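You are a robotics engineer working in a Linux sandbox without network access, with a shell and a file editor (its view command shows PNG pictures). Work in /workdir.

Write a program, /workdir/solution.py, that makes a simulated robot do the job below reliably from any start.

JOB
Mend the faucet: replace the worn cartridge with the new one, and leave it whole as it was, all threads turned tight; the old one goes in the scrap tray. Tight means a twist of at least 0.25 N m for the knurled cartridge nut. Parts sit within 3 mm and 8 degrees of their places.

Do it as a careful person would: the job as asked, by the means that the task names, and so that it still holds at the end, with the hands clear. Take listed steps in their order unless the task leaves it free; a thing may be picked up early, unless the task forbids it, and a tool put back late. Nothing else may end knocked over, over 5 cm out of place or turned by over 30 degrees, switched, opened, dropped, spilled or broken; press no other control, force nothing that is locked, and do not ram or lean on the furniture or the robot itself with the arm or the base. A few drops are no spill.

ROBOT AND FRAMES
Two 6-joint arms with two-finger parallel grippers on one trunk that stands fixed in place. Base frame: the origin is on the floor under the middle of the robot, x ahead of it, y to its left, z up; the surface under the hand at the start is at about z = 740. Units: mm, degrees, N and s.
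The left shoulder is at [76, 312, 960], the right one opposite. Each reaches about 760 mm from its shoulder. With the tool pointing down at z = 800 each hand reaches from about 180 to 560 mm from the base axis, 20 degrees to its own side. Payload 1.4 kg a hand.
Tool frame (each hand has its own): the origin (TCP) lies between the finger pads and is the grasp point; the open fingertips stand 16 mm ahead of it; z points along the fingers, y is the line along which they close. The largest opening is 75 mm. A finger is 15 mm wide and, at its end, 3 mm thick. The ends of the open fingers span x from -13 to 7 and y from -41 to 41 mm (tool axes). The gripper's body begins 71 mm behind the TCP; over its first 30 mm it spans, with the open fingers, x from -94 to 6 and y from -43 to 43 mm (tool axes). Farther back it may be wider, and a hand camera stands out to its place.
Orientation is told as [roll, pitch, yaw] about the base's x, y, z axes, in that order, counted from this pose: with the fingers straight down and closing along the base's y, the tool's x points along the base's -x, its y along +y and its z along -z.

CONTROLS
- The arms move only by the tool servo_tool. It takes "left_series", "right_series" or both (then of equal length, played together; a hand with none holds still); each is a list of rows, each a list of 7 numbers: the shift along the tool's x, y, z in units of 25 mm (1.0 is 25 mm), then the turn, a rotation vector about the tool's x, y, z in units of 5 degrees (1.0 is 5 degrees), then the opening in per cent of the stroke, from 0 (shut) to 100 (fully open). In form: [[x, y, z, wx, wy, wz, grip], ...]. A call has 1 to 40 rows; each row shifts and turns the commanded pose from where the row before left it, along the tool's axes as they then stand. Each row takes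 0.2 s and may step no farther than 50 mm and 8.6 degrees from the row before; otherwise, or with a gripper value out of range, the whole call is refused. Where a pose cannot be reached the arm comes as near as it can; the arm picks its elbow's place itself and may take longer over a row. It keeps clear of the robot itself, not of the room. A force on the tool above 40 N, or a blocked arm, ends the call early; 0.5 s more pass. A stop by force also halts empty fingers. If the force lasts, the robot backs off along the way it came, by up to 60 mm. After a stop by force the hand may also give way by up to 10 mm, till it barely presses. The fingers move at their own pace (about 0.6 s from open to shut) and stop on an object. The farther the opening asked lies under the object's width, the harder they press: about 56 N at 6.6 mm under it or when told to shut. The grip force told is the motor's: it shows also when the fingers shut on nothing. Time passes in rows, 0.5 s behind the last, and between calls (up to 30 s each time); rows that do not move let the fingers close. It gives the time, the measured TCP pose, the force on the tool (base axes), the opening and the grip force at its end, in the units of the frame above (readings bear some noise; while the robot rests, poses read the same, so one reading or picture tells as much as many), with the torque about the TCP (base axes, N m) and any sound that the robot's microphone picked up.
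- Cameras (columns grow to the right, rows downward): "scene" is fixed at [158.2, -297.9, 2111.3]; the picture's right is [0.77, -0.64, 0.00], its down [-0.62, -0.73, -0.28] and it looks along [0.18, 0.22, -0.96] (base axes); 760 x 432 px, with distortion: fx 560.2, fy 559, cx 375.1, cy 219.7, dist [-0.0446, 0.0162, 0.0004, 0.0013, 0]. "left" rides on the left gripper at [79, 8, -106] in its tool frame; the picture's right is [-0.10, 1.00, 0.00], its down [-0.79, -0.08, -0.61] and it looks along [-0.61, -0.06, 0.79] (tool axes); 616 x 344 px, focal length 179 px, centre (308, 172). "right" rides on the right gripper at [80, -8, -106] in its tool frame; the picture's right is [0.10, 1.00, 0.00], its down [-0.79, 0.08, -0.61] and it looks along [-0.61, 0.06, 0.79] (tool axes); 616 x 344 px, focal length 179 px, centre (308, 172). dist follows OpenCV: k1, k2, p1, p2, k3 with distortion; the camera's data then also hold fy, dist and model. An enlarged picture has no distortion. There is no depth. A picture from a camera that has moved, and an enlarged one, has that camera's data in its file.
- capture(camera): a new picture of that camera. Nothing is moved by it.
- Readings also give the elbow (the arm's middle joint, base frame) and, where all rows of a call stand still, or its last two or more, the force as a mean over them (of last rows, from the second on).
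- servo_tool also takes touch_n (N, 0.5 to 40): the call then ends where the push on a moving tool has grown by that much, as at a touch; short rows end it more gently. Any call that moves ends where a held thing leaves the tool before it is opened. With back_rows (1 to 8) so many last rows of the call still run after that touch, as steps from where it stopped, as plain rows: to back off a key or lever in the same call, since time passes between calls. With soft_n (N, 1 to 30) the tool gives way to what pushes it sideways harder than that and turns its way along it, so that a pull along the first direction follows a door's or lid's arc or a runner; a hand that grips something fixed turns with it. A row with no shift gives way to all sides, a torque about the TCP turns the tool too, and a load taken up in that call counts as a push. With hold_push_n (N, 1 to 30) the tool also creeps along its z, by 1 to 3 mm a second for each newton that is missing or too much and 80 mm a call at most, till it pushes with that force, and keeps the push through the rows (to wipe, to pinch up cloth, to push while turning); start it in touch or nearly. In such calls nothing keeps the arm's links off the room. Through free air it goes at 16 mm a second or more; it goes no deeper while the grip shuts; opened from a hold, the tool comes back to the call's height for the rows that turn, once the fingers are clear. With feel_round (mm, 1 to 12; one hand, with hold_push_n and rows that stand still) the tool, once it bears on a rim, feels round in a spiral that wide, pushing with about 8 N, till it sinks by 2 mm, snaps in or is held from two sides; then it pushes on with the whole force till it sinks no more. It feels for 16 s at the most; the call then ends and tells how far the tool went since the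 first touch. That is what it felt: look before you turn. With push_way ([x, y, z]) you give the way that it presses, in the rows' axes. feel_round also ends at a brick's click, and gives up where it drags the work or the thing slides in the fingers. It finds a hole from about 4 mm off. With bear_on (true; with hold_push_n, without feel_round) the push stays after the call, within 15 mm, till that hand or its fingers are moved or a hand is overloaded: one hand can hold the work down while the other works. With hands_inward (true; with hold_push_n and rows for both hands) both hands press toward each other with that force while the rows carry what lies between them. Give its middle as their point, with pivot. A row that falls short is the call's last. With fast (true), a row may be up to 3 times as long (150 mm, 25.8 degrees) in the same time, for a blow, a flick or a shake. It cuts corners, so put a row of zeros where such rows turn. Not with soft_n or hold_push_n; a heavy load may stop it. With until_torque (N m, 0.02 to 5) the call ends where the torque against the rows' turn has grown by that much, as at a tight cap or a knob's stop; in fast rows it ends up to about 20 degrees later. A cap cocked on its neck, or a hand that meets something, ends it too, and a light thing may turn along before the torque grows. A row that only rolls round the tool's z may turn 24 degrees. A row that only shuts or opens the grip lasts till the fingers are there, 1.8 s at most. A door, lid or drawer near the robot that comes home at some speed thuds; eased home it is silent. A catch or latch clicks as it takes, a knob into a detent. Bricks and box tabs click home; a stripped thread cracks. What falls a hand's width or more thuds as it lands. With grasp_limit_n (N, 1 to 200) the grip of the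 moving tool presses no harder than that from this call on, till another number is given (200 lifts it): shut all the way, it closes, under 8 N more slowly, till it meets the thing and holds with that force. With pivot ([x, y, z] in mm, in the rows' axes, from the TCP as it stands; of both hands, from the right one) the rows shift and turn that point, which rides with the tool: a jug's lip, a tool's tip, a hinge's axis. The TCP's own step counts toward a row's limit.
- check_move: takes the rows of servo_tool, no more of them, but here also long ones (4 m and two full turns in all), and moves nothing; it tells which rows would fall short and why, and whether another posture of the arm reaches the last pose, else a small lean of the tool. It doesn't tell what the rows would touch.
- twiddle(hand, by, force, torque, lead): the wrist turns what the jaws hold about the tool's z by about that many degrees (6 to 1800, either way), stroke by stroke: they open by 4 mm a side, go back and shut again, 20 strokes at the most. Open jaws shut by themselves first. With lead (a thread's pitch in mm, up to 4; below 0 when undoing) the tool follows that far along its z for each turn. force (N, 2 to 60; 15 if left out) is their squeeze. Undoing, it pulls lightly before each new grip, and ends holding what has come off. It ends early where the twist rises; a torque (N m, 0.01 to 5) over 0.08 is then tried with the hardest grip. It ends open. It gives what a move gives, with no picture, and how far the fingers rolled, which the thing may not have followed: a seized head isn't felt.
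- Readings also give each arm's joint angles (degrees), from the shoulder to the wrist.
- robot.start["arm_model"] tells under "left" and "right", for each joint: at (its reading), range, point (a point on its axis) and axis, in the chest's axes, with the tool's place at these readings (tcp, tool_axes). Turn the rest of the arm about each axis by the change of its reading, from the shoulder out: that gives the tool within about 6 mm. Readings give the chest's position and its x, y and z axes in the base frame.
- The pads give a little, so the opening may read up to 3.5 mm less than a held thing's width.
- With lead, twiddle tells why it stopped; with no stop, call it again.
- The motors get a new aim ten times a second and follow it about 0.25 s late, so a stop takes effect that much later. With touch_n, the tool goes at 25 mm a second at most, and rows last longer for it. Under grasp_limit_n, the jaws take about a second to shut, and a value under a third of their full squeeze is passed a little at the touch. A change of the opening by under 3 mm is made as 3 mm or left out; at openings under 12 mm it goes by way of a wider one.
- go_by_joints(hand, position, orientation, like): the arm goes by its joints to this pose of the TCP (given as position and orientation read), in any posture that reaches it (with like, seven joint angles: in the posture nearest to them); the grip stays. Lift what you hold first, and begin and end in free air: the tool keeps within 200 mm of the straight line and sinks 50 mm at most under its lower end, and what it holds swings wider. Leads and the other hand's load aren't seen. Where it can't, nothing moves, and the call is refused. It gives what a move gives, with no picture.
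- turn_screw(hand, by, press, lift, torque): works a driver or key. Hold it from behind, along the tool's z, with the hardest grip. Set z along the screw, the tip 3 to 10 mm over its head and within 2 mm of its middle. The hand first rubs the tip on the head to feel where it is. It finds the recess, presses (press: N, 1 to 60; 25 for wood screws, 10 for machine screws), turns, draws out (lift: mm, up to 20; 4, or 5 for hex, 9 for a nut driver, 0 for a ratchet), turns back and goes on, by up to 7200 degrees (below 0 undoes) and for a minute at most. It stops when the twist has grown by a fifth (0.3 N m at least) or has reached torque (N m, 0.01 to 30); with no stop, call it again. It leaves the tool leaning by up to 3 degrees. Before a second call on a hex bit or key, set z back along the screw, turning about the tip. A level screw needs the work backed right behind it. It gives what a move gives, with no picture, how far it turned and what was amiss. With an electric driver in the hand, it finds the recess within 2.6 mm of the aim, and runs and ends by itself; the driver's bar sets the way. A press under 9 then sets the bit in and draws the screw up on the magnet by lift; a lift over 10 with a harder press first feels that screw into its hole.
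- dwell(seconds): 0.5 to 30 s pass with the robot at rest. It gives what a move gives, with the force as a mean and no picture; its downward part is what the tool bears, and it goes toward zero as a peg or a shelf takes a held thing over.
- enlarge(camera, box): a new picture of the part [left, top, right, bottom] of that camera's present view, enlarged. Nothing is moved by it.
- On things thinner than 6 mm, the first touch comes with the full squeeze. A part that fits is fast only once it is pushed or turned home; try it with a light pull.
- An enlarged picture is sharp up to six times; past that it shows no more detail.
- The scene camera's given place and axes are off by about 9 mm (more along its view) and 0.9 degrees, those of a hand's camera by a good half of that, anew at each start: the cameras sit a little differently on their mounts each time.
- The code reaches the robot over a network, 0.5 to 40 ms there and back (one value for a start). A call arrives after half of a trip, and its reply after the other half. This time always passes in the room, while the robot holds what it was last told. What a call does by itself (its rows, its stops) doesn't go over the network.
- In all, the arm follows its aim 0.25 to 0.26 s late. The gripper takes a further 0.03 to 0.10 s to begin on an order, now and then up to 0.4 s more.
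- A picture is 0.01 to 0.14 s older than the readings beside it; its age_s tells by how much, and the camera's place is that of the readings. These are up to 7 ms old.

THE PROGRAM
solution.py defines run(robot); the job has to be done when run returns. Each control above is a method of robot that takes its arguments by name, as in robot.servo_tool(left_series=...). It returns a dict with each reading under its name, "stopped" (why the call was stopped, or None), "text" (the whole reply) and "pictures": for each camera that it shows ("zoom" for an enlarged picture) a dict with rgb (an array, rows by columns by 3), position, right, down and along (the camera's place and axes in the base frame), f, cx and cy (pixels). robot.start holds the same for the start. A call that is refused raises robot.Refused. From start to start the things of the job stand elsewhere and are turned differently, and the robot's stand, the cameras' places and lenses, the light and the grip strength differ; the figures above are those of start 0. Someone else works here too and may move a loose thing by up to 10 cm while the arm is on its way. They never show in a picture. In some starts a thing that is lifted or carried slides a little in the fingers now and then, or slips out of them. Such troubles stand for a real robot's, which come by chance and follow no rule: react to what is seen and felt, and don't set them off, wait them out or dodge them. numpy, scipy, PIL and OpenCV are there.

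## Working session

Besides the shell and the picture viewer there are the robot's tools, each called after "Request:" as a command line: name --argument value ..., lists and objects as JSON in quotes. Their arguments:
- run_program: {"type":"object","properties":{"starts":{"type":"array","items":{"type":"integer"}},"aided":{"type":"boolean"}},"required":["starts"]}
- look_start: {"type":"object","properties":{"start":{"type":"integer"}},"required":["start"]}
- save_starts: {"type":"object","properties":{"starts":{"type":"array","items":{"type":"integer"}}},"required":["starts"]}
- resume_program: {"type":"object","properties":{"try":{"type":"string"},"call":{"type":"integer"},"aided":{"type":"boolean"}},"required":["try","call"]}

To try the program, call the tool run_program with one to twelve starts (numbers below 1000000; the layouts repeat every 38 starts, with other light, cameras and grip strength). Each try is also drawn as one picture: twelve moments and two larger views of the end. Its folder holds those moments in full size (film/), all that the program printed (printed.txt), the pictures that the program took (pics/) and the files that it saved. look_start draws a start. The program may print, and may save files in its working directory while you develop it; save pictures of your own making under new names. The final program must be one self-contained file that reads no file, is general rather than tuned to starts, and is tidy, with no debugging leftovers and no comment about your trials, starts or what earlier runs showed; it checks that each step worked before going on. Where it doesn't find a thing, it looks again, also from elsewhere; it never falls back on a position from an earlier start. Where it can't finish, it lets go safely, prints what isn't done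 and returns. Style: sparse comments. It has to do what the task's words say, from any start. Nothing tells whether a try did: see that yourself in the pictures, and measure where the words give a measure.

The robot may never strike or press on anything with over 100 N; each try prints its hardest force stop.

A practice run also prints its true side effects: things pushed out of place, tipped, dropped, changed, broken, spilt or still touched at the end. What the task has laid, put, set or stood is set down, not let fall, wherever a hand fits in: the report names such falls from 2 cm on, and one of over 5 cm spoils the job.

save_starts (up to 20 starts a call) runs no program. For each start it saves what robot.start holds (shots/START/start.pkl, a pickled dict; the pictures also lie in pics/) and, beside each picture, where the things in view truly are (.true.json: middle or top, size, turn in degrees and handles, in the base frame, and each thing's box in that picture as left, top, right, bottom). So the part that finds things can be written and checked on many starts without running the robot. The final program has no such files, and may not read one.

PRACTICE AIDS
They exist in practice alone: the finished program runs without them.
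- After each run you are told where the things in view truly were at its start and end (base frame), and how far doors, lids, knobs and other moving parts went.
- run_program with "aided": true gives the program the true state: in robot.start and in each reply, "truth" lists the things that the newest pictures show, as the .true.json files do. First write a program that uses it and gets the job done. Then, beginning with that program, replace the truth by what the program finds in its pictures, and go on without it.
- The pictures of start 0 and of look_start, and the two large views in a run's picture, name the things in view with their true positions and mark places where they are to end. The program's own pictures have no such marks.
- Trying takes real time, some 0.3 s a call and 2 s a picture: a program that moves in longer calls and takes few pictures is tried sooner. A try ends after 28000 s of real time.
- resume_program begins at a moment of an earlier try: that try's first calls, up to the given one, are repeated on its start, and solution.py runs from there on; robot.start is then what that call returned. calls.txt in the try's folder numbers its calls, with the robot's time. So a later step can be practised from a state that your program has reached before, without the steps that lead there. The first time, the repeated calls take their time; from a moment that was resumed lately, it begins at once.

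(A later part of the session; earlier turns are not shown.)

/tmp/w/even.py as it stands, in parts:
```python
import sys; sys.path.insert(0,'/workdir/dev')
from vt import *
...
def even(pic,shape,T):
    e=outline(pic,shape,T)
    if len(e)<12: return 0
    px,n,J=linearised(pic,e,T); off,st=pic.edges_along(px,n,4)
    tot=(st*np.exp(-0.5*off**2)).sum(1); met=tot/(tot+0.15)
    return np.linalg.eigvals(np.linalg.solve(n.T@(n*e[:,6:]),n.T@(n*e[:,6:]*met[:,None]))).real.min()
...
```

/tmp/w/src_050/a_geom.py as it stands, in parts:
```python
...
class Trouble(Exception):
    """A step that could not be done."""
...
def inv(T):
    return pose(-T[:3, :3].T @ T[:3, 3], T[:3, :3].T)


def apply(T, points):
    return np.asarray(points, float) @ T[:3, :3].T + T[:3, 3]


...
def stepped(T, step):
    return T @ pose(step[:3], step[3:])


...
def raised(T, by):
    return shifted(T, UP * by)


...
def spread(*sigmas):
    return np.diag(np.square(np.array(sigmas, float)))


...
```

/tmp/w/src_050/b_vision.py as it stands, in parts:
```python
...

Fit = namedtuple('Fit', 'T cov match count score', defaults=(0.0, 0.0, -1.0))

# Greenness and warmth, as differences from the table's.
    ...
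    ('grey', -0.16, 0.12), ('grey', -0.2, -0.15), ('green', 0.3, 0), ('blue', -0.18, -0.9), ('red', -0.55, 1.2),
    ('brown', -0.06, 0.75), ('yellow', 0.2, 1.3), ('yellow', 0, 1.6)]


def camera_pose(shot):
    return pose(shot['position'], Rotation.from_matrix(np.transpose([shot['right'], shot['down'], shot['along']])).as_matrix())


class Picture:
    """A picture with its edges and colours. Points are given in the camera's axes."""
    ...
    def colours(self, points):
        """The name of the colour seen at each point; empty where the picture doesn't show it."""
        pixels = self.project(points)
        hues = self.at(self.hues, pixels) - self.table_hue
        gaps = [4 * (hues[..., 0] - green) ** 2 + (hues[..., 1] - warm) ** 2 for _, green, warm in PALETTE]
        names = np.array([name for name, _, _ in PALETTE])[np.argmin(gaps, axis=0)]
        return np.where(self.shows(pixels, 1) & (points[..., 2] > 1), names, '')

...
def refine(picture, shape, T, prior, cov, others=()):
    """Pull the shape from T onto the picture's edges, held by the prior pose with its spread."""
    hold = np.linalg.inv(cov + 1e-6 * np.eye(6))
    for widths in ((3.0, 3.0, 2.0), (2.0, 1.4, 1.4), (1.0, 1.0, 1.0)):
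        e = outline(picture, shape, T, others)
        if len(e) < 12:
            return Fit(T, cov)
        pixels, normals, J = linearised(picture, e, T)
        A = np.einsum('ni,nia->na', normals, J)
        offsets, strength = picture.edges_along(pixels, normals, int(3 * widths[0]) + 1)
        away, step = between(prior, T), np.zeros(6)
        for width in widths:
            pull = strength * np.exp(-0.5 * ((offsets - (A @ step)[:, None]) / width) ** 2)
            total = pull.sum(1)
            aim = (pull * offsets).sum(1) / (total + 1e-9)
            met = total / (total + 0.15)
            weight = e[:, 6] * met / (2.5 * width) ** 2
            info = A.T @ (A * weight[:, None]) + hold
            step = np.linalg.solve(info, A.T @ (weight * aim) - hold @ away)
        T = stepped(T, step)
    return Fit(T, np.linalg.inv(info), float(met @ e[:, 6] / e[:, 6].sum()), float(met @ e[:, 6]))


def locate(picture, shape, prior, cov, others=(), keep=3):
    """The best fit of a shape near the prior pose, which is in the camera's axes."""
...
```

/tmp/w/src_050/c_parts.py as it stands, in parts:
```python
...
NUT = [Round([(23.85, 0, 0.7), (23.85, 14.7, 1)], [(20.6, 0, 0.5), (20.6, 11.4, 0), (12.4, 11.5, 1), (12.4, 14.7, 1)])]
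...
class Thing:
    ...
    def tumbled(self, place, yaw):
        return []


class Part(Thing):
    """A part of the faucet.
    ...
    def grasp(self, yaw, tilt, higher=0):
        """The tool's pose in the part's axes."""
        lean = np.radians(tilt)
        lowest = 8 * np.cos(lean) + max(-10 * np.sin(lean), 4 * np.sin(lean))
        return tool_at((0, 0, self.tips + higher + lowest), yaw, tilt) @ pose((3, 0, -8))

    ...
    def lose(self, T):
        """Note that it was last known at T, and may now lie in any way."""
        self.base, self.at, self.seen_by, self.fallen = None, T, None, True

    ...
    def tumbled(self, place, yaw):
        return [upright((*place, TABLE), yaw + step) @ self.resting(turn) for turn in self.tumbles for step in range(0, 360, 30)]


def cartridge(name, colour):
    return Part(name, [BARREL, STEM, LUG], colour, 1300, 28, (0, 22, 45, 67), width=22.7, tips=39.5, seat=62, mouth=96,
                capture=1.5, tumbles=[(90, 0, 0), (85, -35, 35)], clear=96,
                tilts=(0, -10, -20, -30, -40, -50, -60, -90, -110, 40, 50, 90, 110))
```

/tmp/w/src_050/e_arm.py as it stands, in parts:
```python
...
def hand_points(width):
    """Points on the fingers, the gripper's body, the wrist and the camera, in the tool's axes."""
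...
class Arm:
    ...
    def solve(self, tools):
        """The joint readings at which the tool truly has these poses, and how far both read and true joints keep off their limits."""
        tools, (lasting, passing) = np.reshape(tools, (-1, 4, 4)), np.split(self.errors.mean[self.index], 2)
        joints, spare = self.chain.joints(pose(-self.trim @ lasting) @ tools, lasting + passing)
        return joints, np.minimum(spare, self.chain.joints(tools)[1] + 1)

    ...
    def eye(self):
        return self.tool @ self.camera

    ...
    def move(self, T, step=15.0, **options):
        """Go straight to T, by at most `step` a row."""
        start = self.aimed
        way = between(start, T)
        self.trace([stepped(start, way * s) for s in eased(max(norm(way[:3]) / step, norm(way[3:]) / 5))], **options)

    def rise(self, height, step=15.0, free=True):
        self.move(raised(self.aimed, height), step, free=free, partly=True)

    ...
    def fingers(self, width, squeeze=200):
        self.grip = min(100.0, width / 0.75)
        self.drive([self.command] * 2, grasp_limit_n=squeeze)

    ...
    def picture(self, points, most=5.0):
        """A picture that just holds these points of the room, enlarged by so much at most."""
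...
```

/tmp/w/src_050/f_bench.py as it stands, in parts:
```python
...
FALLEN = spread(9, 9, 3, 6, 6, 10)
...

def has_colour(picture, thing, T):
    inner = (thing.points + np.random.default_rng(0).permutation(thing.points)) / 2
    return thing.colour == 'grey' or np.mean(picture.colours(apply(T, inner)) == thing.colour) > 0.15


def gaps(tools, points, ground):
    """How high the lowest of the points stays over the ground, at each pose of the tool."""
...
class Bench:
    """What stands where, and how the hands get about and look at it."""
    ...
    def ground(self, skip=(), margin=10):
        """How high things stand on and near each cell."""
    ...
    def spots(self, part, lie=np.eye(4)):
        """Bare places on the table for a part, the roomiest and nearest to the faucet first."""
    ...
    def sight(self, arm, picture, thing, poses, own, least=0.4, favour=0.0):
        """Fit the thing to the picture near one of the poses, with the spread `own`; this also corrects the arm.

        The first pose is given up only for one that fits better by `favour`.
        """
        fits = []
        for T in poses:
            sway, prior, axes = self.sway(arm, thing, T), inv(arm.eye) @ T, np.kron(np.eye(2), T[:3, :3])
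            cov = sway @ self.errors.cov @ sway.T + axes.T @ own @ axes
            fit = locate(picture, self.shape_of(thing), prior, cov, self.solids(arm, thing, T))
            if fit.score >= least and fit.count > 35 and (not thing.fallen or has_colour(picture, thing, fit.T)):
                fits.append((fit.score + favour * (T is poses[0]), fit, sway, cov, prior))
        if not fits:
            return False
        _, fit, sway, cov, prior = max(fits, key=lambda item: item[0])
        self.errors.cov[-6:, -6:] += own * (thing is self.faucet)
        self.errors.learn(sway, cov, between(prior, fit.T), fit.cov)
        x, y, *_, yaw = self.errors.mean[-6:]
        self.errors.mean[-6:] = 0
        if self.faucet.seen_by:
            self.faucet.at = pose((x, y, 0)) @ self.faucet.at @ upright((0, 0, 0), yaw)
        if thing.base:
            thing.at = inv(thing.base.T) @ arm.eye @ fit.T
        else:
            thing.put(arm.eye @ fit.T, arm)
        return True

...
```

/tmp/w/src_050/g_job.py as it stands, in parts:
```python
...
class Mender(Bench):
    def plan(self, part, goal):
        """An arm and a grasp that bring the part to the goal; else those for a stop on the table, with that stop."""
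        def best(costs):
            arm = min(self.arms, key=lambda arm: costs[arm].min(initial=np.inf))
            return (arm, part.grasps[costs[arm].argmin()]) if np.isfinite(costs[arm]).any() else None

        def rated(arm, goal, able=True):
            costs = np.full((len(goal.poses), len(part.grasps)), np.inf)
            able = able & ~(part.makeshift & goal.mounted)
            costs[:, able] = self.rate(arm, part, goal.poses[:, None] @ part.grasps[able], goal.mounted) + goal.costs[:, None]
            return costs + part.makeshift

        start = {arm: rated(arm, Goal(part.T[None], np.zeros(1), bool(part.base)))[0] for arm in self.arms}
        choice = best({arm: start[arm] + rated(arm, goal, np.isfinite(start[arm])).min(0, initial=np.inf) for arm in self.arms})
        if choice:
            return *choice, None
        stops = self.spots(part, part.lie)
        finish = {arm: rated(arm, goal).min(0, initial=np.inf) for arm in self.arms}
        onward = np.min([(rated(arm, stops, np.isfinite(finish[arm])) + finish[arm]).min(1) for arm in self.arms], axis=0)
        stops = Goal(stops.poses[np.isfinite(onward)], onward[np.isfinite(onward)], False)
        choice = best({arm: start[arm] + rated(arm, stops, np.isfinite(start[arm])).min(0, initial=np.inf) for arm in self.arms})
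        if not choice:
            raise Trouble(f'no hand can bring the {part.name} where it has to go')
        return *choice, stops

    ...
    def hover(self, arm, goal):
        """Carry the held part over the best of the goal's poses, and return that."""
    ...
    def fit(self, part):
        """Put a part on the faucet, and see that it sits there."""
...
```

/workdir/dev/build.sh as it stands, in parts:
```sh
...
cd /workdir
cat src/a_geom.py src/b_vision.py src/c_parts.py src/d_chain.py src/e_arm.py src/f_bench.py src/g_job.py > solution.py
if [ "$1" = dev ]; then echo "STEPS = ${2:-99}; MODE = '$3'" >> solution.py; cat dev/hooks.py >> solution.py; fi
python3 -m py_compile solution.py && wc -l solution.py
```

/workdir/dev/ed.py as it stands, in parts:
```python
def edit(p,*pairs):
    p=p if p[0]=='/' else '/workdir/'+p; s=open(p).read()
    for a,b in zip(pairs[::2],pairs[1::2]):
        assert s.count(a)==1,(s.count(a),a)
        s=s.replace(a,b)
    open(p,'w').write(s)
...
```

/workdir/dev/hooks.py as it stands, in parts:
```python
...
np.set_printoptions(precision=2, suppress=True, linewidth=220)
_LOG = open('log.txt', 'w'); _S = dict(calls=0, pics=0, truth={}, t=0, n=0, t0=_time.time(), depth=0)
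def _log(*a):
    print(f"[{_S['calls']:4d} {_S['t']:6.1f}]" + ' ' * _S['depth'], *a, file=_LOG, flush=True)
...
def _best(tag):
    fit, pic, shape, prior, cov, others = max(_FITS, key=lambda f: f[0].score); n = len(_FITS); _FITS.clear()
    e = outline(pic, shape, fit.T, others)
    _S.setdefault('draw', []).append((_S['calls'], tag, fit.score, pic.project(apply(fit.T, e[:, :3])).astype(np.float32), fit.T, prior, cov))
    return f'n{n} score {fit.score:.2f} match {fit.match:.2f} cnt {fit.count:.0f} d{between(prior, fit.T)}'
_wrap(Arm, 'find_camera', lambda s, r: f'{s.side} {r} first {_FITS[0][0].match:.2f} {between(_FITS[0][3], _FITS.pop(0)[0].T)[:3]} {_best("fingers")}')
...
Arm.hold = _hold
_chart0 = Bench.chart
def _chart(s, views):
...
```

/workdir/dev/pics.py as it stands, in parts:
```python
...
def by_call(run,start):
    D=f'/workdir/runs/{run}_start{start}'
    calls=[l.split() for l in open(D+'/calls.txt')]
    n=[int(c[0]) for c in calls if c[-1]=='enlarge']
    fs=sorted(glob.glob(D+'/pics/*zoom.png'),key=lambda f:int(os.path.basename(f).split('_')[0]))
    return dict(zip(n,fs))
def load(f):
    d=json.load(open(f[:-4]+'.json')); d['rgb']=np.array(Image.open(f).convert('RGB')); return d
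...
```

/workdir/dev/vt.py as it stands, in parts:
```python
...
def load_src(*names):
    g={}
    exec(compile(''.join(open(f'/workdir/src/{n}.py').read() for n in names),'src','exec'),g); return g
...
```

View /tmp/m.png

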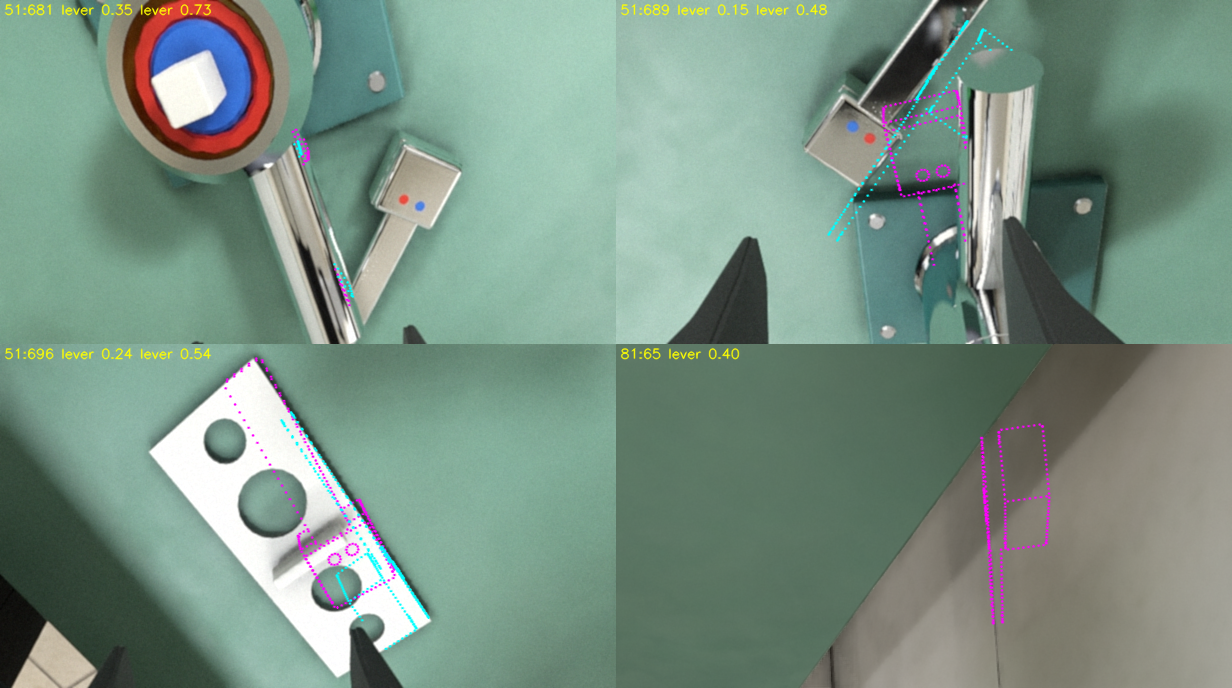

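```bash
cd /workdir && python3 - <<'E'
import sys; sys.path.insert(0,'/workdir/dev')
from ed import edit
edit('src/b_vision.py',
"""Fit = namedtuple('Fit', 'T cov match count score', defaults=(0.0, 0.0, -1.0))
""",
"""# `match` is the share of the edges that were met, `weakest` that share in the direction where it is least.
Fit = namedtuple('Fit', 'T cov match weakest count score', defaults=(0.0, 0.0, 0.0, -1.0))
""",
"""    return Fit(T, np.linalg.inv(info), float(met @ e[:, 6] / e[:, 6].sum()), float(met @ e[:, 6]))
""",
"""    facing = e[:, 6:] * np.square(normals @ DIRECTIONS) + 1e-9
    return Fit(T, np.linalg.inv(info), met @ e[:, 6] / e[:, 6].sum(), (met @ facing / facing.sum(0)).min(), met @ e[:, 6])
""",
"""('yellow', 0, 1.6)]
""",
"""('yellow', 0, 1.6)]
DIRECTIONS = np.array([wave(np.radians(np.arange(0, 180, 5))) for wave in (np.cos, np.sin)])
""")
edit('src/f_bench.py',
"""def has_colour(picture, thing, T):
    inner = (thing.points + np.random.default_rng(0).permutation(thing.points)) / 2
    return thing.colour == 'grey' or np.mean(picture.colours(apply(T, inner)) == thing.colour) > 0.15
""",
"""def is_likely(picture, thing, fit):
    \"\"\"Whether a fit has the thing's colour, and rests on more than one straight edge.\"\"\"
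    inner = (thing.points + np.random.default_rng(0).permutation(thing.points)) / 2
    coloured = thing.colour == 'grey' or np.mean(picture.colours(apply(fit.T, inner)) == thing.colour) > 0.15
    return coloured and fit.weakest > 0.36
""",
"""            if fit.score >= least and fit.count > 35 and (not thing.fallen or has_colour(picture, thing, fit.T)):
""",
"""            if fit.score >= least and fit.count > 35 and (not (thing.fallen or own is FALLEN) or is_likely(picture, thing, fit)):
""")
edit('src/g_job.py',
"""        if not choice:
            raise Trouble(f'no hand""",
"""        if not choice:
            part.seen_by = None
            raise Trouble(f'no hand""")
edit('dev/hooks.py',
"match {fit.match:.2f} cnt","match {fit.match:.2f} weak {fit.weakest:.2f} cnt",
"_chart0 = Bench.chart",
"""_lower0 = Mender.lower
def _lower(s, arm, T):
    part = arm.held
    rng = _S.setdefault('rng', np.random.default_rng(int(arm.lens['rgb'].sum())))
    if MODE == 'tip' and part.name not in _S.setdefault('tipped', []) and len(_S['tipped']) < 2 and rng.random() < 0.45:
        _S['tipped'].append(part.name)
        tool = raised(T @ inv(arm.grasp), 60)
        for a in rng.uniform(45, 75), 45:
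            tipped = stepped(tool, (0, 0, 0, 0, -a, 0))
            if arm.solve(tipped)[1] > 1 and gaps(tipped[None], hand_points(75), s.ground()) > 3: break
        else:
            _S['tipped'].pop(); return _lower0(s, arm, T)
        _log('FAULT tip', part.name, a)
        arm.move(tipped); arm.held = None; arm.fingers(75); arm.rise(50); arm.move(raised(tool, 50)); arm.held = part; arm.fingers(0)
    _lower0(s, arm, T)
Mender.lower = _lower
_chart0 = Bench.chart""")
E
sed -i 's/^_S = dict(calls/_S = dict(calls/' dev/hooks.py; sh dev/build.sh dev 6 tip && python3 - <<'E'
import sys; sys.path.insert(0,'/tmp/w')
from even import *
m=by_call('050',3818); d=load(m[272]); pic=Picture(d); eye=camera_pose(d)
side, over = (90, 0, 0), (180, 0, 0)
nut = Part('nut', NUT, 'yellow', 1800, 10, width=47, tips=2, seat=94, mouth=104.5, capture=1.2, tumbles=[side, over]); nut.at=np.eye(4)
own=spread(9,9,3,6,6,10); fits=[]
for T in nut.tumbled((425,190),0):
    ax=np.kron(np.eye(2),T[:3,:3]); fits.append(locate(pic,NUT,inv(eye)@T,ax.T@own@ax))
print([(round(float(f.score),2),round(float(f.weakest),2),round(float(even(pic,NUT,f.T)),2)) for f in fits if f.score>0.35])
E
```

```text
1872 solution.py
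[(0.52, 0.24, 0.23), (0.52, 0.01, 0.01), (0.58, 0.18, 0.18)]
```

Request:
run_program --starts '[1,4,7,10,13,16]' --aided true

```text
start 1: the program ran to its end; ended at 482 s after 306 calls; force stops 0; side effects: none; picture: runs/052_start1/film.png
truly, at the start (base frame, mm): new cartridge middle [460.0, 452.0, 778.0], turned 113.0 degrees; heat limit ring middle [425.0, 330.0, 848.0], turned -180.0 degrees; faucet lever middle [425.0, 366.0, 872.0], turned -180.0 degrees; faucet dome middle [425.0, 330.0, 842.0], turned -180.0 degrees; scrap tray top [407.0, 151.0, 744.0], turned 171.0 degrees; bleach cup middle [180.0, 340.0, 756.0], turned -82.0 degrees; cup cover middle [240.0, 140.0, 749.0], turned -86.0 degrees; scrap tray middle [407.0, 151.0, 751.0], turned 171.0 degrees
truly, at the end (base frame, mm): new cartridge middle [460.0, 452.0, 778.0], turned 113.0 degrees; heat limit ring middle [438.0, 78.0, 745.0], turned 117.0 degrees; faucet lever middle [341.0, 546.0, 752.0], turned -149.0 degrees; knurled cartridge nut middle [322.0, 2.0, 747.0], turned -3.0 degrees; faucet dome middle [318.0, 437.0, 756.0], turned -179.0 degrees; worn cartridge middle [406.0, 150.0, 782.0], turned 141.0 degrees; scrap tray top [407.0, 151.0, 744.0], turned 171.0 degrees; bleach cup middle [180.0, 340.0, 756.0], turned -82.0 degrees; cup cover middle [240.0, 140.0, 749.0], turned -86.0 degrees; scrap tray middle [407.0, 151.0, 751.0], turned 171.0 degrees
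take the ring off: the ring slipped out of the fingers
take the nut off: the nut slipped out of the fingers
take the nut off: no hand can bring the nut where it has to go
The faucet is mended.
calls 306 pics 51 real 495 cpu 57

start 4: the program ran to its end; ended at 1370 s after 1042 calls; force stops 0; side effects: none; picture: runs/052_start4/film.png
truly, at the start (base frame, mm): new cartridge middle [530.0, -61.0, 778.0], turned -86.0 degrees; heat limit ring middle [525.0, 130.0, 848.0], turned -180.0 degrees; faucet lever middle [525.0, 166.0, 872.0], turned -180.0 degrees; faucet dome middle [525.0, 130.0, 842.0], turned -180.0 degrees; scrap tray top [476.0, -176.0, 744.0], turned -2.0 degrees; bleach cup middle [280.0, 140.0, 756.0], turned -82.0 degrees; cup cover middle [340.0, -60.0, 749.0], turned -86.0 degrees; scrap tray middle [476.0, -176.0, 751.0], turned -2.0 degrees
truly, at the end (base frame, mm): new cartridge middle [530.0, -61.0, 778.0], turned -86.0 degrees; heat limit ring middle [441.0, 42.0, 745.0], turned 150.0 degrees; faucet lever middle [457.0, 310.0, 752.0], turned 150.0 degrees; knurled cartridge nut middle [421.0, 77.0, 747.0], turned 151.0 degrees; faucet dome middle [440.0, 438.0, 756.0], turned -121.0 degrees; worn cartridge middle [480.0, -174.0, 760.0], turned -171.0 degrees; scrap tray top [476.0, -176.0, 744.0], turned -2.0 degrees; bleach cup middle [280.0, 140.0, 756.0], turned -82.0 degrees; scrap tray middle [476.0, -176.0, 751.0], turned -2.0 degrees; cup cover middle [340.0, -60.0, 749.0], turned -86.0 degrees
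take the nut off: the nut slipped out of the fingers
put the worn cartridge in the scrap tray: the worn cartridge slipped out of the fingers
put the worn cartridge in the scrap tray: the worn cartridge could not be picked up
put the worn cartridge in the scrap tray: the worn cartridge could not be picked up
put the worn cartridge in the scrap tray: the worn cartridge could not be picked up
The faucet is mended.
calls 1042 pics 133 real 986 cpu 91

start 7: the program ran to its end; ended at 506 s after 323 calls; force stops 0; side effects: none; picture: runs/052_start7/film.png
truly, at the start (base frame, mm): new cartridge middle [522.0, 21.0, 778.0], turned 77.0 degrees; heat limit ring middle [525.0, 230.0, 848.0], turned -180.0 degrees; faucet lever middle [525.0, 266.0, 872.0], turned -180.0 degrees; faucet dome middle [525.0, 230.0, 842.0], turned -180.0 degrees; scrap tray top [525.0, -200.0, 744.0], turned -90.0 degrees; bleach cup middle [280.0, 240.0, 756.0], turned -82.0 degrees; cup cover middle [340.0, 40.0, 749.0], turned -86.0 degrees; scrap tray middle [525.0, -200.0, 751.0], turned -90.0 degrees
truly, at the end (base frame, mm): new cartridge middle [522.0, 21.0, 778.0], turned 77.0 degrees; heat limit ring middle [440.0, 317.0, 745.0], turned 180.0 degrees; faucet lever middle [441.0, 432.0, 752.0], turned -179.0 degrees; knurled cartridge nut middle [397.0, 201.0, 747.0], turned 160.0 degrees; faucet dome middle [321.0, 398.0, 756.0], turned 150.0 degrees; worn cartridge middle [523.0, -201.0, 782.0], turned 31.0 degrees; scrap tray top [525.0, -200.0, 744.0], turned -90.0 degrees; bleach cup middle [280.0, 240.0, 756.0], turned -82.0 degrees; scrap tray middle [525.0, -200.0, 751.0], turned -90.0 degrees
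The faucet is mended.
calls 323 pics 43 real 477 cpu 36

start 10: the program ran to its end; ended at 481 s after 293 calls; force stops 0; side effects: none; picture: runs/052_start10/film.png
truly, at the start (base frame, mm): new cartridge middle [481.0, 35.0, 778.0], turned 153.0 degrees; heat limit ring middle [525.0, 130.0, 848.0], turned -180.0 degrees; faucet lever middle [525.0, 166.0, 872.0], turned -180.0 degrees; faucet dome middle [525.0, 130.0, 842.0], turned -180.0 degrees; scrap tray top [525.0, -300.0, 744.0], turned -90.0 degrees; bleach cup middle [280.0, 140.0, 756.0], turned -82.0 degrees; cup cover middle [340.0, -60.0, 749.0], turned -86.0 degrees; scrap tray middle [525.0, -300.0, 751.0], turned -90.0 degrees
truly, at the end (base frame, mm): new cartridge middle [481.0, 35.0, 778.0], turned 153.0 degrees; heat limit ring middle [401.0, 121.0, 745.0], turned -149.0 degrees; faucet lever middle [485.0, 365.0, 752.0], turned 150.0 degrees; knurled cartridge nut middle [359.0, 361.0, 747.0], turned 161.0 degrees; faucet dome middle [401.0, 241.0, 756.0], turned -119.0 degrees; worn cartridge middle [527.0, -302.0, 782.0], turned 121.0 degrees; scrap tray top [525.0, -300.0, 744.0], turned -90.0 degrees; scrap tray middle [525.0, -300.0, 751.0], turned -90.0 degrees; bleach cup middle [280.0, 140.0, 756.0], turned -82.0 degrees
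take the lever off: the lever slipped out of the fingers
The faucet is mended.
calls 293 pics 47 real 480 cpu 47

start 13: the program ran to its end; ended at 164 s after 89 calls; force stops 0; side effects: none; picture: runs/052_start13/film.png
truly, at the start (base frame, mm): new cartridge middle [331.0, -205.0, 778.0], turned -30.0 degrees; faucet lever middle [475.0, 166.0, 872.0], turned -180.0 degrees; faucet dome middle [475.0, 130.0, 842.0], turned -180.0 degrees; scrap tray top [475.0, -300.0, 744.0], turned -90.0 degrees; cup cover middle [290.0, -60.0, 749.0], turned -86.0 degrees; bleach cup middle [230.0, 140.0, 756.0], turned -82.0 degrees; scrap tray middle [475.0, -300.0, 751.0], turned -90.0 degrees
truly, at the end (base frame, mm): new cartridge middle [331.0, -205.0, 778.0], turned -30.0 degrees; heat limit ring middle [475.0, 130.0, 848.0], turned -180.0 degrees; faucet lever middle [407.0, 250.0, 755.0], turned -28.0 degrees; knurled cartridge nut middle [475.0, 130.0, 835.0], turned -180.0 degrees; faucet dome middle [475.0, 130.0, 842.0], turned -180.0 degrees; worn cartridge middle [475.0, 131.0, 840.0], turned 180.0 degrees; scrap tray top [475.0, -300.0, 744.0], turned -90.0 degrees; scrap tray middle [475.0, -300.0, 751.0], turned -90.0 degrees; bleach cup middle [230.0, 140.0, 756.0], turned -82.0 degrees; cup cover middle [290.0, -60.0, 749.0], turned -86.0 degrees
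take the lever off: the lever slipped out of the fingers
take the lever off: no hand can bring the lever where it has to go
take the lever off: no hand can bring the lever where it has to go
take the lever off: no hand can bring the lever where it has to go
take the lever off: no hand can bring the lever where it has to go
take the lever off: no hand can bring the lever where it has to go
take the lever off: no hand can bring the lever where it has to go
take the lever off: no hand can bring the lever where it has to go
Not done: take the lever off; take the dome off; take the ring off; take the nut off; put the worn cartridge in the scrap tray
calls 89 pics 33 real 205 cpu 88

start 16: the program ran to its end; ended at 465 s after 290 calls; force stops 0; side effects: none; picture: runs/052_start16/film.png
truly, at the start (base frame, mm): new cartridge middle [523.0, 167.0, 778.0], turned -65.0 degrees; faucet lever middle [475.0, 316.0, 872.0], turned -180.0 degrees; faucet dome middle [475.0, 280.0, 842.0], turned -180.0 degrees; scrap tray top [475.0, -150.0, 744.0], turned -90.0 degrees; scrap tray middle [475.0, -150.0, 751.0], turned -90.0 degrees; bleach cup middle [230.0, 290.0, 756.0], turned -82.0 degrees; cup cover middle [290.0, 90.0, 749.0], turned -86.0 degrees
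truly, at the end (base frame, mm): new cartridge middle [523.0, 167.0, 778.0], turned -65.0 degrees; heat limit ring middle [399.0, 124.0, 745.0], turned 150.0 degrees; faucet lever middle [359.0, 480.0, 752.0], turned -179.0 degrees; knurled cartridge nut middle [360.0, 204.0, 747.0], turned 122.0 degrees; faucet dome middle [466.0, 512.0, 756.0], turned -149.0 degrees; worn cartridge middle [476.0, -153.0, 782.0], turned 90.0 degrees; scrap tray top [475.0, -150.0, 744.0], turned -90.0 degrees; bleach cup middle [230.0, 290.0, 756.0], turned -82.0 degrees; scrap tray middle [475.0, -150.0, 751.0], turned -90.0 degrees; cup cover middle [290.0, 90.0, 749.0], turned -86.0 degrees
take the lever off: the lever slipped out of the fingers
take the dome off: the dome slipped out of the fingers
The faucet is mended.
calls 290 pics 45 real 468 cpu 46
```

```bash
cd /workdir; for s in 1 13; do echo "== $s"; grep -E "FAULT|TROUBLE|sight . (nut|ring|lever|dome)|find |plan|close_on|lower" runs/052_start$s/log.txt | sed -E 's/ d\[[^]]*\]//; s/ +/ /g' | awk '/FAULT/{n=14} n>0{print; n--}' | cut -c1-210; done
```

```text
== 1
[ 91 121.6] FAULT tip ring 45
[ 103 137.2] sight l ring True n13 score 0.78 match 0.79 weak 0.78 cnt 96 -> (435.5,76.3,740.0 y-30.0 t0.0) TRUE [438.0, 78.0] foot 740.0 y-63 t180
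[ 103 137.2] find ring flat True base False
[ 107 144.0] sight l nut True n3 score 0.82 match 0.82 weak 0.82 cnt 91 -> (425.8,329.3,828.3 y-0.6 t0.3) TRUE [425.0, 330.0] foot 828.0 y0 t0
[ 219 353.9] FAULT tip nut 45
[ 231 369.4] sight l nut True n25 score 0.76 match 0.77 weak 0.76 cnt 123 -> (429.9,11.1,754.7 y45.0 t180.0) TRUE [324.0, 5.0] foot 788.0 y-8 t37
[ 231 369.4] find nut flat True base False
[ 231 369.4] plan TROUBLE no hand can bring the nut where it has to go
[ 235 384.9] sight l nut True n1 score 0.58 match 0.58 weak 0.57 cnt 84 -> (427.4,9.0,740.0 y45.0 t0.0) TRUE [324.0, 5.0] foot 788.0 y-8 t37
[ 235 384.9] find nut flat True base False
[ 235 384.9] plan nut left (425.9,6.4,758.0 y60.0 t0.0) stops False
[ 239 394.0] sight l nut True n1 score 0.49 match 0.49 weak 0.45 cnt 71 -> (426.6,7.4,740.0 y45.0 t0.0) TRUE [324.0, 5.0] foot 788.0 y-8 t37
[ 242 397.4] sight l nut False n1 score 0.09 match 0.09 weak 0.05 cnt 13 -> (426.6,7.4,740.0 y45.0 t0.0) TRUE [367.0, 28.0] foot 740.0 y-168 t180
[ 244 400.7] close_on nut False w 69.2 tool (426.9,5.2,837.6 y60.2 t0.1)
[ 244 400.7] plan nut left (425.1,4.8,758.0 y60.0 t0.0) stops False
[ 248 406.8] sight l nut False n1 score 0.04 match 0.04 weak 0.00 cnt 6 -> (426.6,7.4,740.0 y45.0 t0.0) TRUE [367.0, 28.0] foot 740.0 y-168 t180
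[ 248 406.8] close_on nut False w 69.2 tool (425.1,3.6,838.5 y59.9 t0.1)
[ 254 411.7] sight l nut True n1 score 0.60 match 0.61 weak 0.57 cnt 88 -> (362.9,26.5,740.0 y45.0 t0.0) TRUE [367.0, 28.0] foot 740.0 y-168 t180
== 13
[ 46 60.1] FAULT tip lever 52.32513243198768
[ 56 74.2] sight l lever False n50 score 0.52 match 0.54 weak 0.06 cnt 111 -> (360.7,240.2,849.2 y-30.3 t0.3) TRUE [407.0, 250.0] foot 740.0 y152 t90
[ 63 89.4] sight l lever True n50 score 0.71 match 0.71 weak 0.65 cnt 144 -> (370.7,262.1,755.8 y-95.4 t90.0) TRUE [407.0, 250.0] foot 740.0 y152 t90
[ 63 89.4] find lever flat True base False
[ 63 89.4] plan TROUBLE no hand can bring the lever where it has to go
[ 67 100.6] sight l lever False n2 score 0.47 match 0.47 weak 0.29 cnt 94 -> (370.7,262.1,755.8 y-95.4 t90.0) TRUE [407.0, 250.0] foot 740.0 y152 t90
[ 67 100.6] sight l lever True n50 score 0.65 match 0.69 weak 0.49 cnt 99 -> (372.7,263.4,755.1 y-92.1 t90.0) TRUE [407.0, 250.0] foot 740.0 y152 t90
[ 67 100.6] find lever flat True base False
[ 67 100.6] plan TROUBLE no hand can bring the lever where it has to go
[ 71 111.2] sight l lever False n2 score 0.47 match 0.47 weak 0.32 cnt 96 -> (372.7,263.4,755.1 y-92.1 t90.0) TRUE [407.0, 250.0] foot 740.0 y152 t90
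[ 71 111.2] sight l lever True n50 score 0.63 match 0.68 weak 0.63 cnt 95 -> (372.0,263.6,755.3 y-91.1 t90.0) TRUE [407.0, 250.0] foot 740.0 y152 t90
[ 71 111.2] find lever flat True base False
[ 71 111.2] plan TROUBLE no hand can bring the lever where it has to go
[ 75 122.4] sight l lever False n2 score 0.46 match 0.47 weak 0.29 cnt 94 -> (372.0,263.6,755.3 y-91.1 t90.0) TRUE [407.0, 250.0] foot 740.0 y152 t90
```

```bash
cd /workdir && grep -E "FAULT|TROUBLE|sight . (worn)|find |plan|close_on|lower|STOP|travel" runs/052_start4/log.txt | sed -E 's/ d\[[^]]*\]//; s/ +/ /g' | awk '/FAULT tip worn/{n=22} n>0{print; n--}' | cut -c1-210; echo ...; grep -E "close_on" runs/052_start4/log.txt | tail -12 | cut -c1-150; tail -22 runs/052_start4/log.txt | sed -E 's/ d\[[^]]*\]//; s/ +/ /g' | cut -c1-200 | head -19
```

```text
[ 254 428.2] FAULT tip worn cartridge 45
[ 262 442.0] travel l (410.9,-23.3,895.6 y-30.0 t15.0) err [-0.77 -0.72 -0.89]
[ 264 442.0] sight l worn cartridge True n28 score 0.59 match 0.59 weak 0.57 cnt 178 -> (454.3,-45.7,757.3 y-74.7 t90.0) TRUE [418.0, -23.0] foot 732.0 y61 t90
[ 264 442.0] find worn cartridge flat True base False
[ 264 442.0] plan worn cartridge right (413.7,-23.1,765.3 y-29.2 t0.5) stops False
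[ 268 458.3] travel r (430.5,-69.5,895.6 y45.0 t15.0) err [-0.33 -0.57 1.53]
[ 269 458.3] sight r worn cartridge False n1 score 0.41 match 0.43 weak 0.38 cnt 103 -> (454.3,-45.7,757.3 y-74.7 t90.0) TRUE [418.0, -23.0] foot 732.0 y61 t90
[ 271 458.3] sight r worn cartridge False n4 score 0.23 match 0.24 weak 0.19 cnt 70 -> (454.3,-45.7,757.3 y-74.7 t90.0) TRUE [418.0, -23.0] foot 732.0 y61 t90
[ 271 458.3] sight r worn cartridge True n28 score 0.57 match 0.58 weak 0.53 cnt 140 -> (454.1,-40.4,757.5 y-89.7 t90.0) TRUE [418.0, -23.0] foot 732.0 y61 t90
[ 271 458.3] find worn cartridge flat True base False
[ 271 458.3] plan worn cartridge right (413.3,-17.9,765.3 y-31.2 t13.5) stops False
[ 274 471.9] travel r (413.3,-17.9,845.3 y-31.2 t13.5) err [ 0.02 -0.85 -2.15]
[ 275 471.9] sight r worn cartridge True n1 score 0.60 match 0.61 weak 0.58 cnt 170 -> (456.8,-40.2,757.5 y-89.1 t90.0) TRUE [418.0, -23.0] foot 732.0 y61 t90
[ 278 475.7] sight r worn cartridge True n1 score 0.65 match 0.65 weak 0.64 cnt 196 -> (456.4,-39.2,757.5 y-89.0 t90.0) TRUE [418.0, -23.0] foot 732.0 y61 t90
[ 289 490.3] close_on worn cartridge False w 44.9 tool (416.9,-16.1,845.2 y-30.3 t14.0)
[ 289 490.3] plan worn cartridge right (415.4,-17.3,765.3 y-30.4 t13.6) stops False
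[ 292 492.8] travel r (415.4,-17.3,845.3 y-30.4 t13.6) err [ 0.15 -2.03 -0.25]
[ 293 492.8] sight r worn cartridge True n1 score 0.59 match 0.60 weak 0.58 cnt 166 -> (458.0,-39.3,757.5 y-90.7 t90.0) TRUE [420.0, -21.0] foot 732.0 y59 t90
[ 296 496.9] sight r worn cartridge True n1 score 0.65 match 0.66 weak 0.64 cnt 196 -> (457.3,-38.6,757.5 y-90.8 t90.0) TRUE [420.0, -21.0] foot 732.0 y59 t90
[ 306 510.3] close_on worn cartridge False w 44.8 tool (417.4,-13.7,844.5 y-32.1 t13.3)
[ 306 510.3] plan worn cartridge right (417.0,-15.3,765.3 y-32.3 t13.5) stops False
[ 309 512.8] travel r (417.0,-15.3,845.3 y-32.3 t13.5) err [2.81 0.11 1.66]
...
[ 846 1131.9]  close_on worn cartridge False w 44.7 tool (439.3,-17.2,845.7 y-42.5 t14.3)
[ 864 1153.2]  close_on worn cartridge False w 44.7 tool (439.1,-17.4,844.2 y-43.0 t13.9)
[ 881 1172.8]  close_on worn cartridge False w 44.7 tool (439.4,-17.0,844.8 y-42.9 t13.6)
[ 896 1189.5]  close_on worn cartridge False w 44.8 tool (441.2,-18.7,844.2 y-44.0 t13.4)
[ 913 1210.4]  close_on worn cartridge False w 44.8 tool (441.9,-17.9,845.4 y-43.0 t14.2)
[ 928 1228.0]  close_on worn cartridge False w 44.8 tool (441.7,-18.1,844.5 y-43.6 t13.3)
[ 945 1246.9]  close_on worn cartridge False w 44.8 tool (444.1,-18.3,844.7 y-45.1 t13.6)
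[ 960 1263.6]  close_on worn cartridge False w 44.7 tool (441.1,-20.8,845.6 y-45.9 t13.4)
[ 979 1285.7]  close_on worn cartridge False w 44.7 tool (439.6,-21.5,845.4 y-45.6 t14.0)
[ 997 1307.0]  close_on worn cartridge False w 44.5 tool (443.0,-19.5,844.7 y-46.7 t13.6)
[1013 1325.3]  close_on worn cartridge False w 44.7 tool (446.5,-17.3,844.5 y-48.3 t13.5)
[1023 1341.3]  close_on worn cartridge True w 22.8 tool (442.9,-15.9,765.1 y131.9 t13.6)
[ 997 1307.0] plan worn cartridge right (442.2,-19.3,765.3 y-46.9 t13.5) stops False
[1000 1309.5] travel r (442.2,-19.3,845.3 y-46.9 t13.5) err [-0.26 -0.48 -0.34]
[1001 1309.5] sight r worn cartridge True n1 score 0.51 match 0.52 weak 0.50 cnt 145 -> (478.2,-51.1,757.5 y-106.7 t90.0) TRUE [449.0, -26.0] foot 731.0 y43 t90
[1004 1313.4] sight r worn cartridge True n1 score 0.55 match 0.55 weak 0.52 cnt 165 -> (478.2,-50.3,757.5 y-106.7 t90.0) TRUE [449.0, -26.0] foot 731.0 y43 t90
[1013 1325.3] close_on worn cartridge False w 44.7 tool (446.5,-17.3,844.5 y-48.3 t13.5)
[1013 1325.3] pick worn cartridge False
[1013 1325.3] plan worn cartridge right (445.8,-16.9,765.3 y131.8 t13.5) stops False
[1016 1333.8] travel r (445.8,-16.9,845.3 y131.8 t13.5) err [ 0.52 -0.5 0.4 ]
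[1017 1333.8] sight r worn cartridge True n1 score 0.50 match 0.50 weak 0.46 cnt 126 -> (477.4,-48.3,757.5 y-106.5 t90.0) TRUE [449.0, -27.0] foot 731.0 y43 t90
[1020 1337.7] sight r worn cartridge True n1 score 0.45 match 0.47 weak 0.43 cnt 108 -> (474.9,-48.3,757.5 y-106.6 t90.0) TRUE [449.0, -27.0] foot 731.0 y43 t90
[1023 1341.3] close_on worn cartridge True w 22.8 tool (442.9,-15.9,765.1 y131.9 t13.6)
[1025 1345.8] pick worn cartridge True
[1027 1348.7] travel r (475.0,-182.5,900.0 y120.0 t0.0) err [-0.03 0.75 1.16]
[1029 1348.7] sight r scrap tray True n1 score 0.66 match 0.66 weak 0.63 cnt 115 -> (477.9,-178.6,740.0 y87.2 t0.0) TRUE [476.0, -176.0] foot 740.0 y178 t0
[1029 1348.7] find scrap tray flat True base False
[1031 1351.9] travel r (473.2,-164.9,849.3 y99.1 t13.5) err [-2.3 -0.84 0.14]
[1032 1351.9] sight_held worn cartridge True n2 score 0.61 match 0.63 weak 0.60 cnt 116 -> (480.2,-211.3,843.5 y-138.1 t91.6) TRUE [472.0, -178.0] foot 815.0 y10 t90
[1032 1351.9] sight r scrap tray True n1 score 0.61 match 0.61 weak 0.60 cnt 112 -> (477.3,-176.7,740.0 y87.0 t0.0) TRUE [476.0, -176.0] foot 740.0 y178 t0
[1039 1364.2] lower (481.6,-208.6,761.5 y-139.7 t90.0)
```

```bash
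cd /workdir && python3 - <<'E'
import sys; sys.path.insert(0,'/workdir/dev')
from vt import *
g=load_src('a_geom','b_vision','c_parts'); globals().update({k:v for k,v in g.items() if not k.startswith('__')})
c=cartridge('c','blue')
zs=np.arange(16,-56,-1.); back=np.interp(-zs,[-16,-8,3,14,27,42,56],[-7,-13,-23,-33,-45,-58,-71])
pts=np.array([(x,12.3,z) for z,b in zip(zs,back) for x in np.linspace(b,7,30)])
for t in (0,-20,-40,-60,-90,-110,40,50,90,110):
    p=apply(c.grasp(0,t),pts); near=np.hypot(p[:,0],p[:,1])<17.5
    print(t,'finger over the barrel top by',round(p[near,2].min()-35.8,1))
E
python3 - <<'E'
import sys; sys.path.insert(0,'/workdir/dev')
from ed import edit
edit('src/c_parts.py',"-90, -110, 40, 50, 90, 110))","-90, -110, 40, 50))")
edit('src/g_job.py',
"""            part.seen_by = None
            raise Trouble(f'no hand""",
"""            if not part.base:
                part.lose(part.T)
            raise Trouble(f'no hand""")
edit('dev/hooks.py',
"_chart0 = Bench.chart",
"""_pick1 = Mender.pick
def _pick(s, arm, part, grasp):
    ok = _pick1(s, arm, part, grasp)
    if ok and MODE == 'cart' and 'cartridge' in part.name and part.name not in _S.setdefault('tipped', []):
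        _S['tipped'].append(part.name)
        rng = np.random.default_rng(int(arm.lens['rgb'].sum()) + len(part.name))
        T = s.hover(arm, s.spots(part)); tool = raised(T @ inv(arm.grasp), 45)
        for a in rng.uniform(35, 55), 30, 20:
            tipped = stepped(tool, (0, 0, 0, 0, -a, 0))
            if arm.solve(tipped)[1] > 1 and gaps(tipped[None], hand_points(75), s.ground()) > 3: break
        _log('FAULT tip', part.name, a)
        arm.move(tipped); arm.held = None; arm.fingers(75); arm.rise(60); arm.move(raised(tool, 60)); arm.held = part; arm.fingers(0)
    return ok
Mender.pick = _pick
_chart0 = Bench.chart""")
E
sh dev/build.sh dev 7 cart
```

```text
0 finger over the barrel top by 3.7
-20 finger over the barrel top by 3.7
-40 finger over the barrel top by 3.7
-60 finger over the barrel top by 3.7
-90 finger over the barrel top by 3.7
-110 finger over the barrel top by -4.5
40 finger over the barrel top by 3.7
50 finger over the barrel top by 3.7
90 finger over the barrel top by -13.2
110 finger over the barrel top by -34.6
1887 solution.py
```

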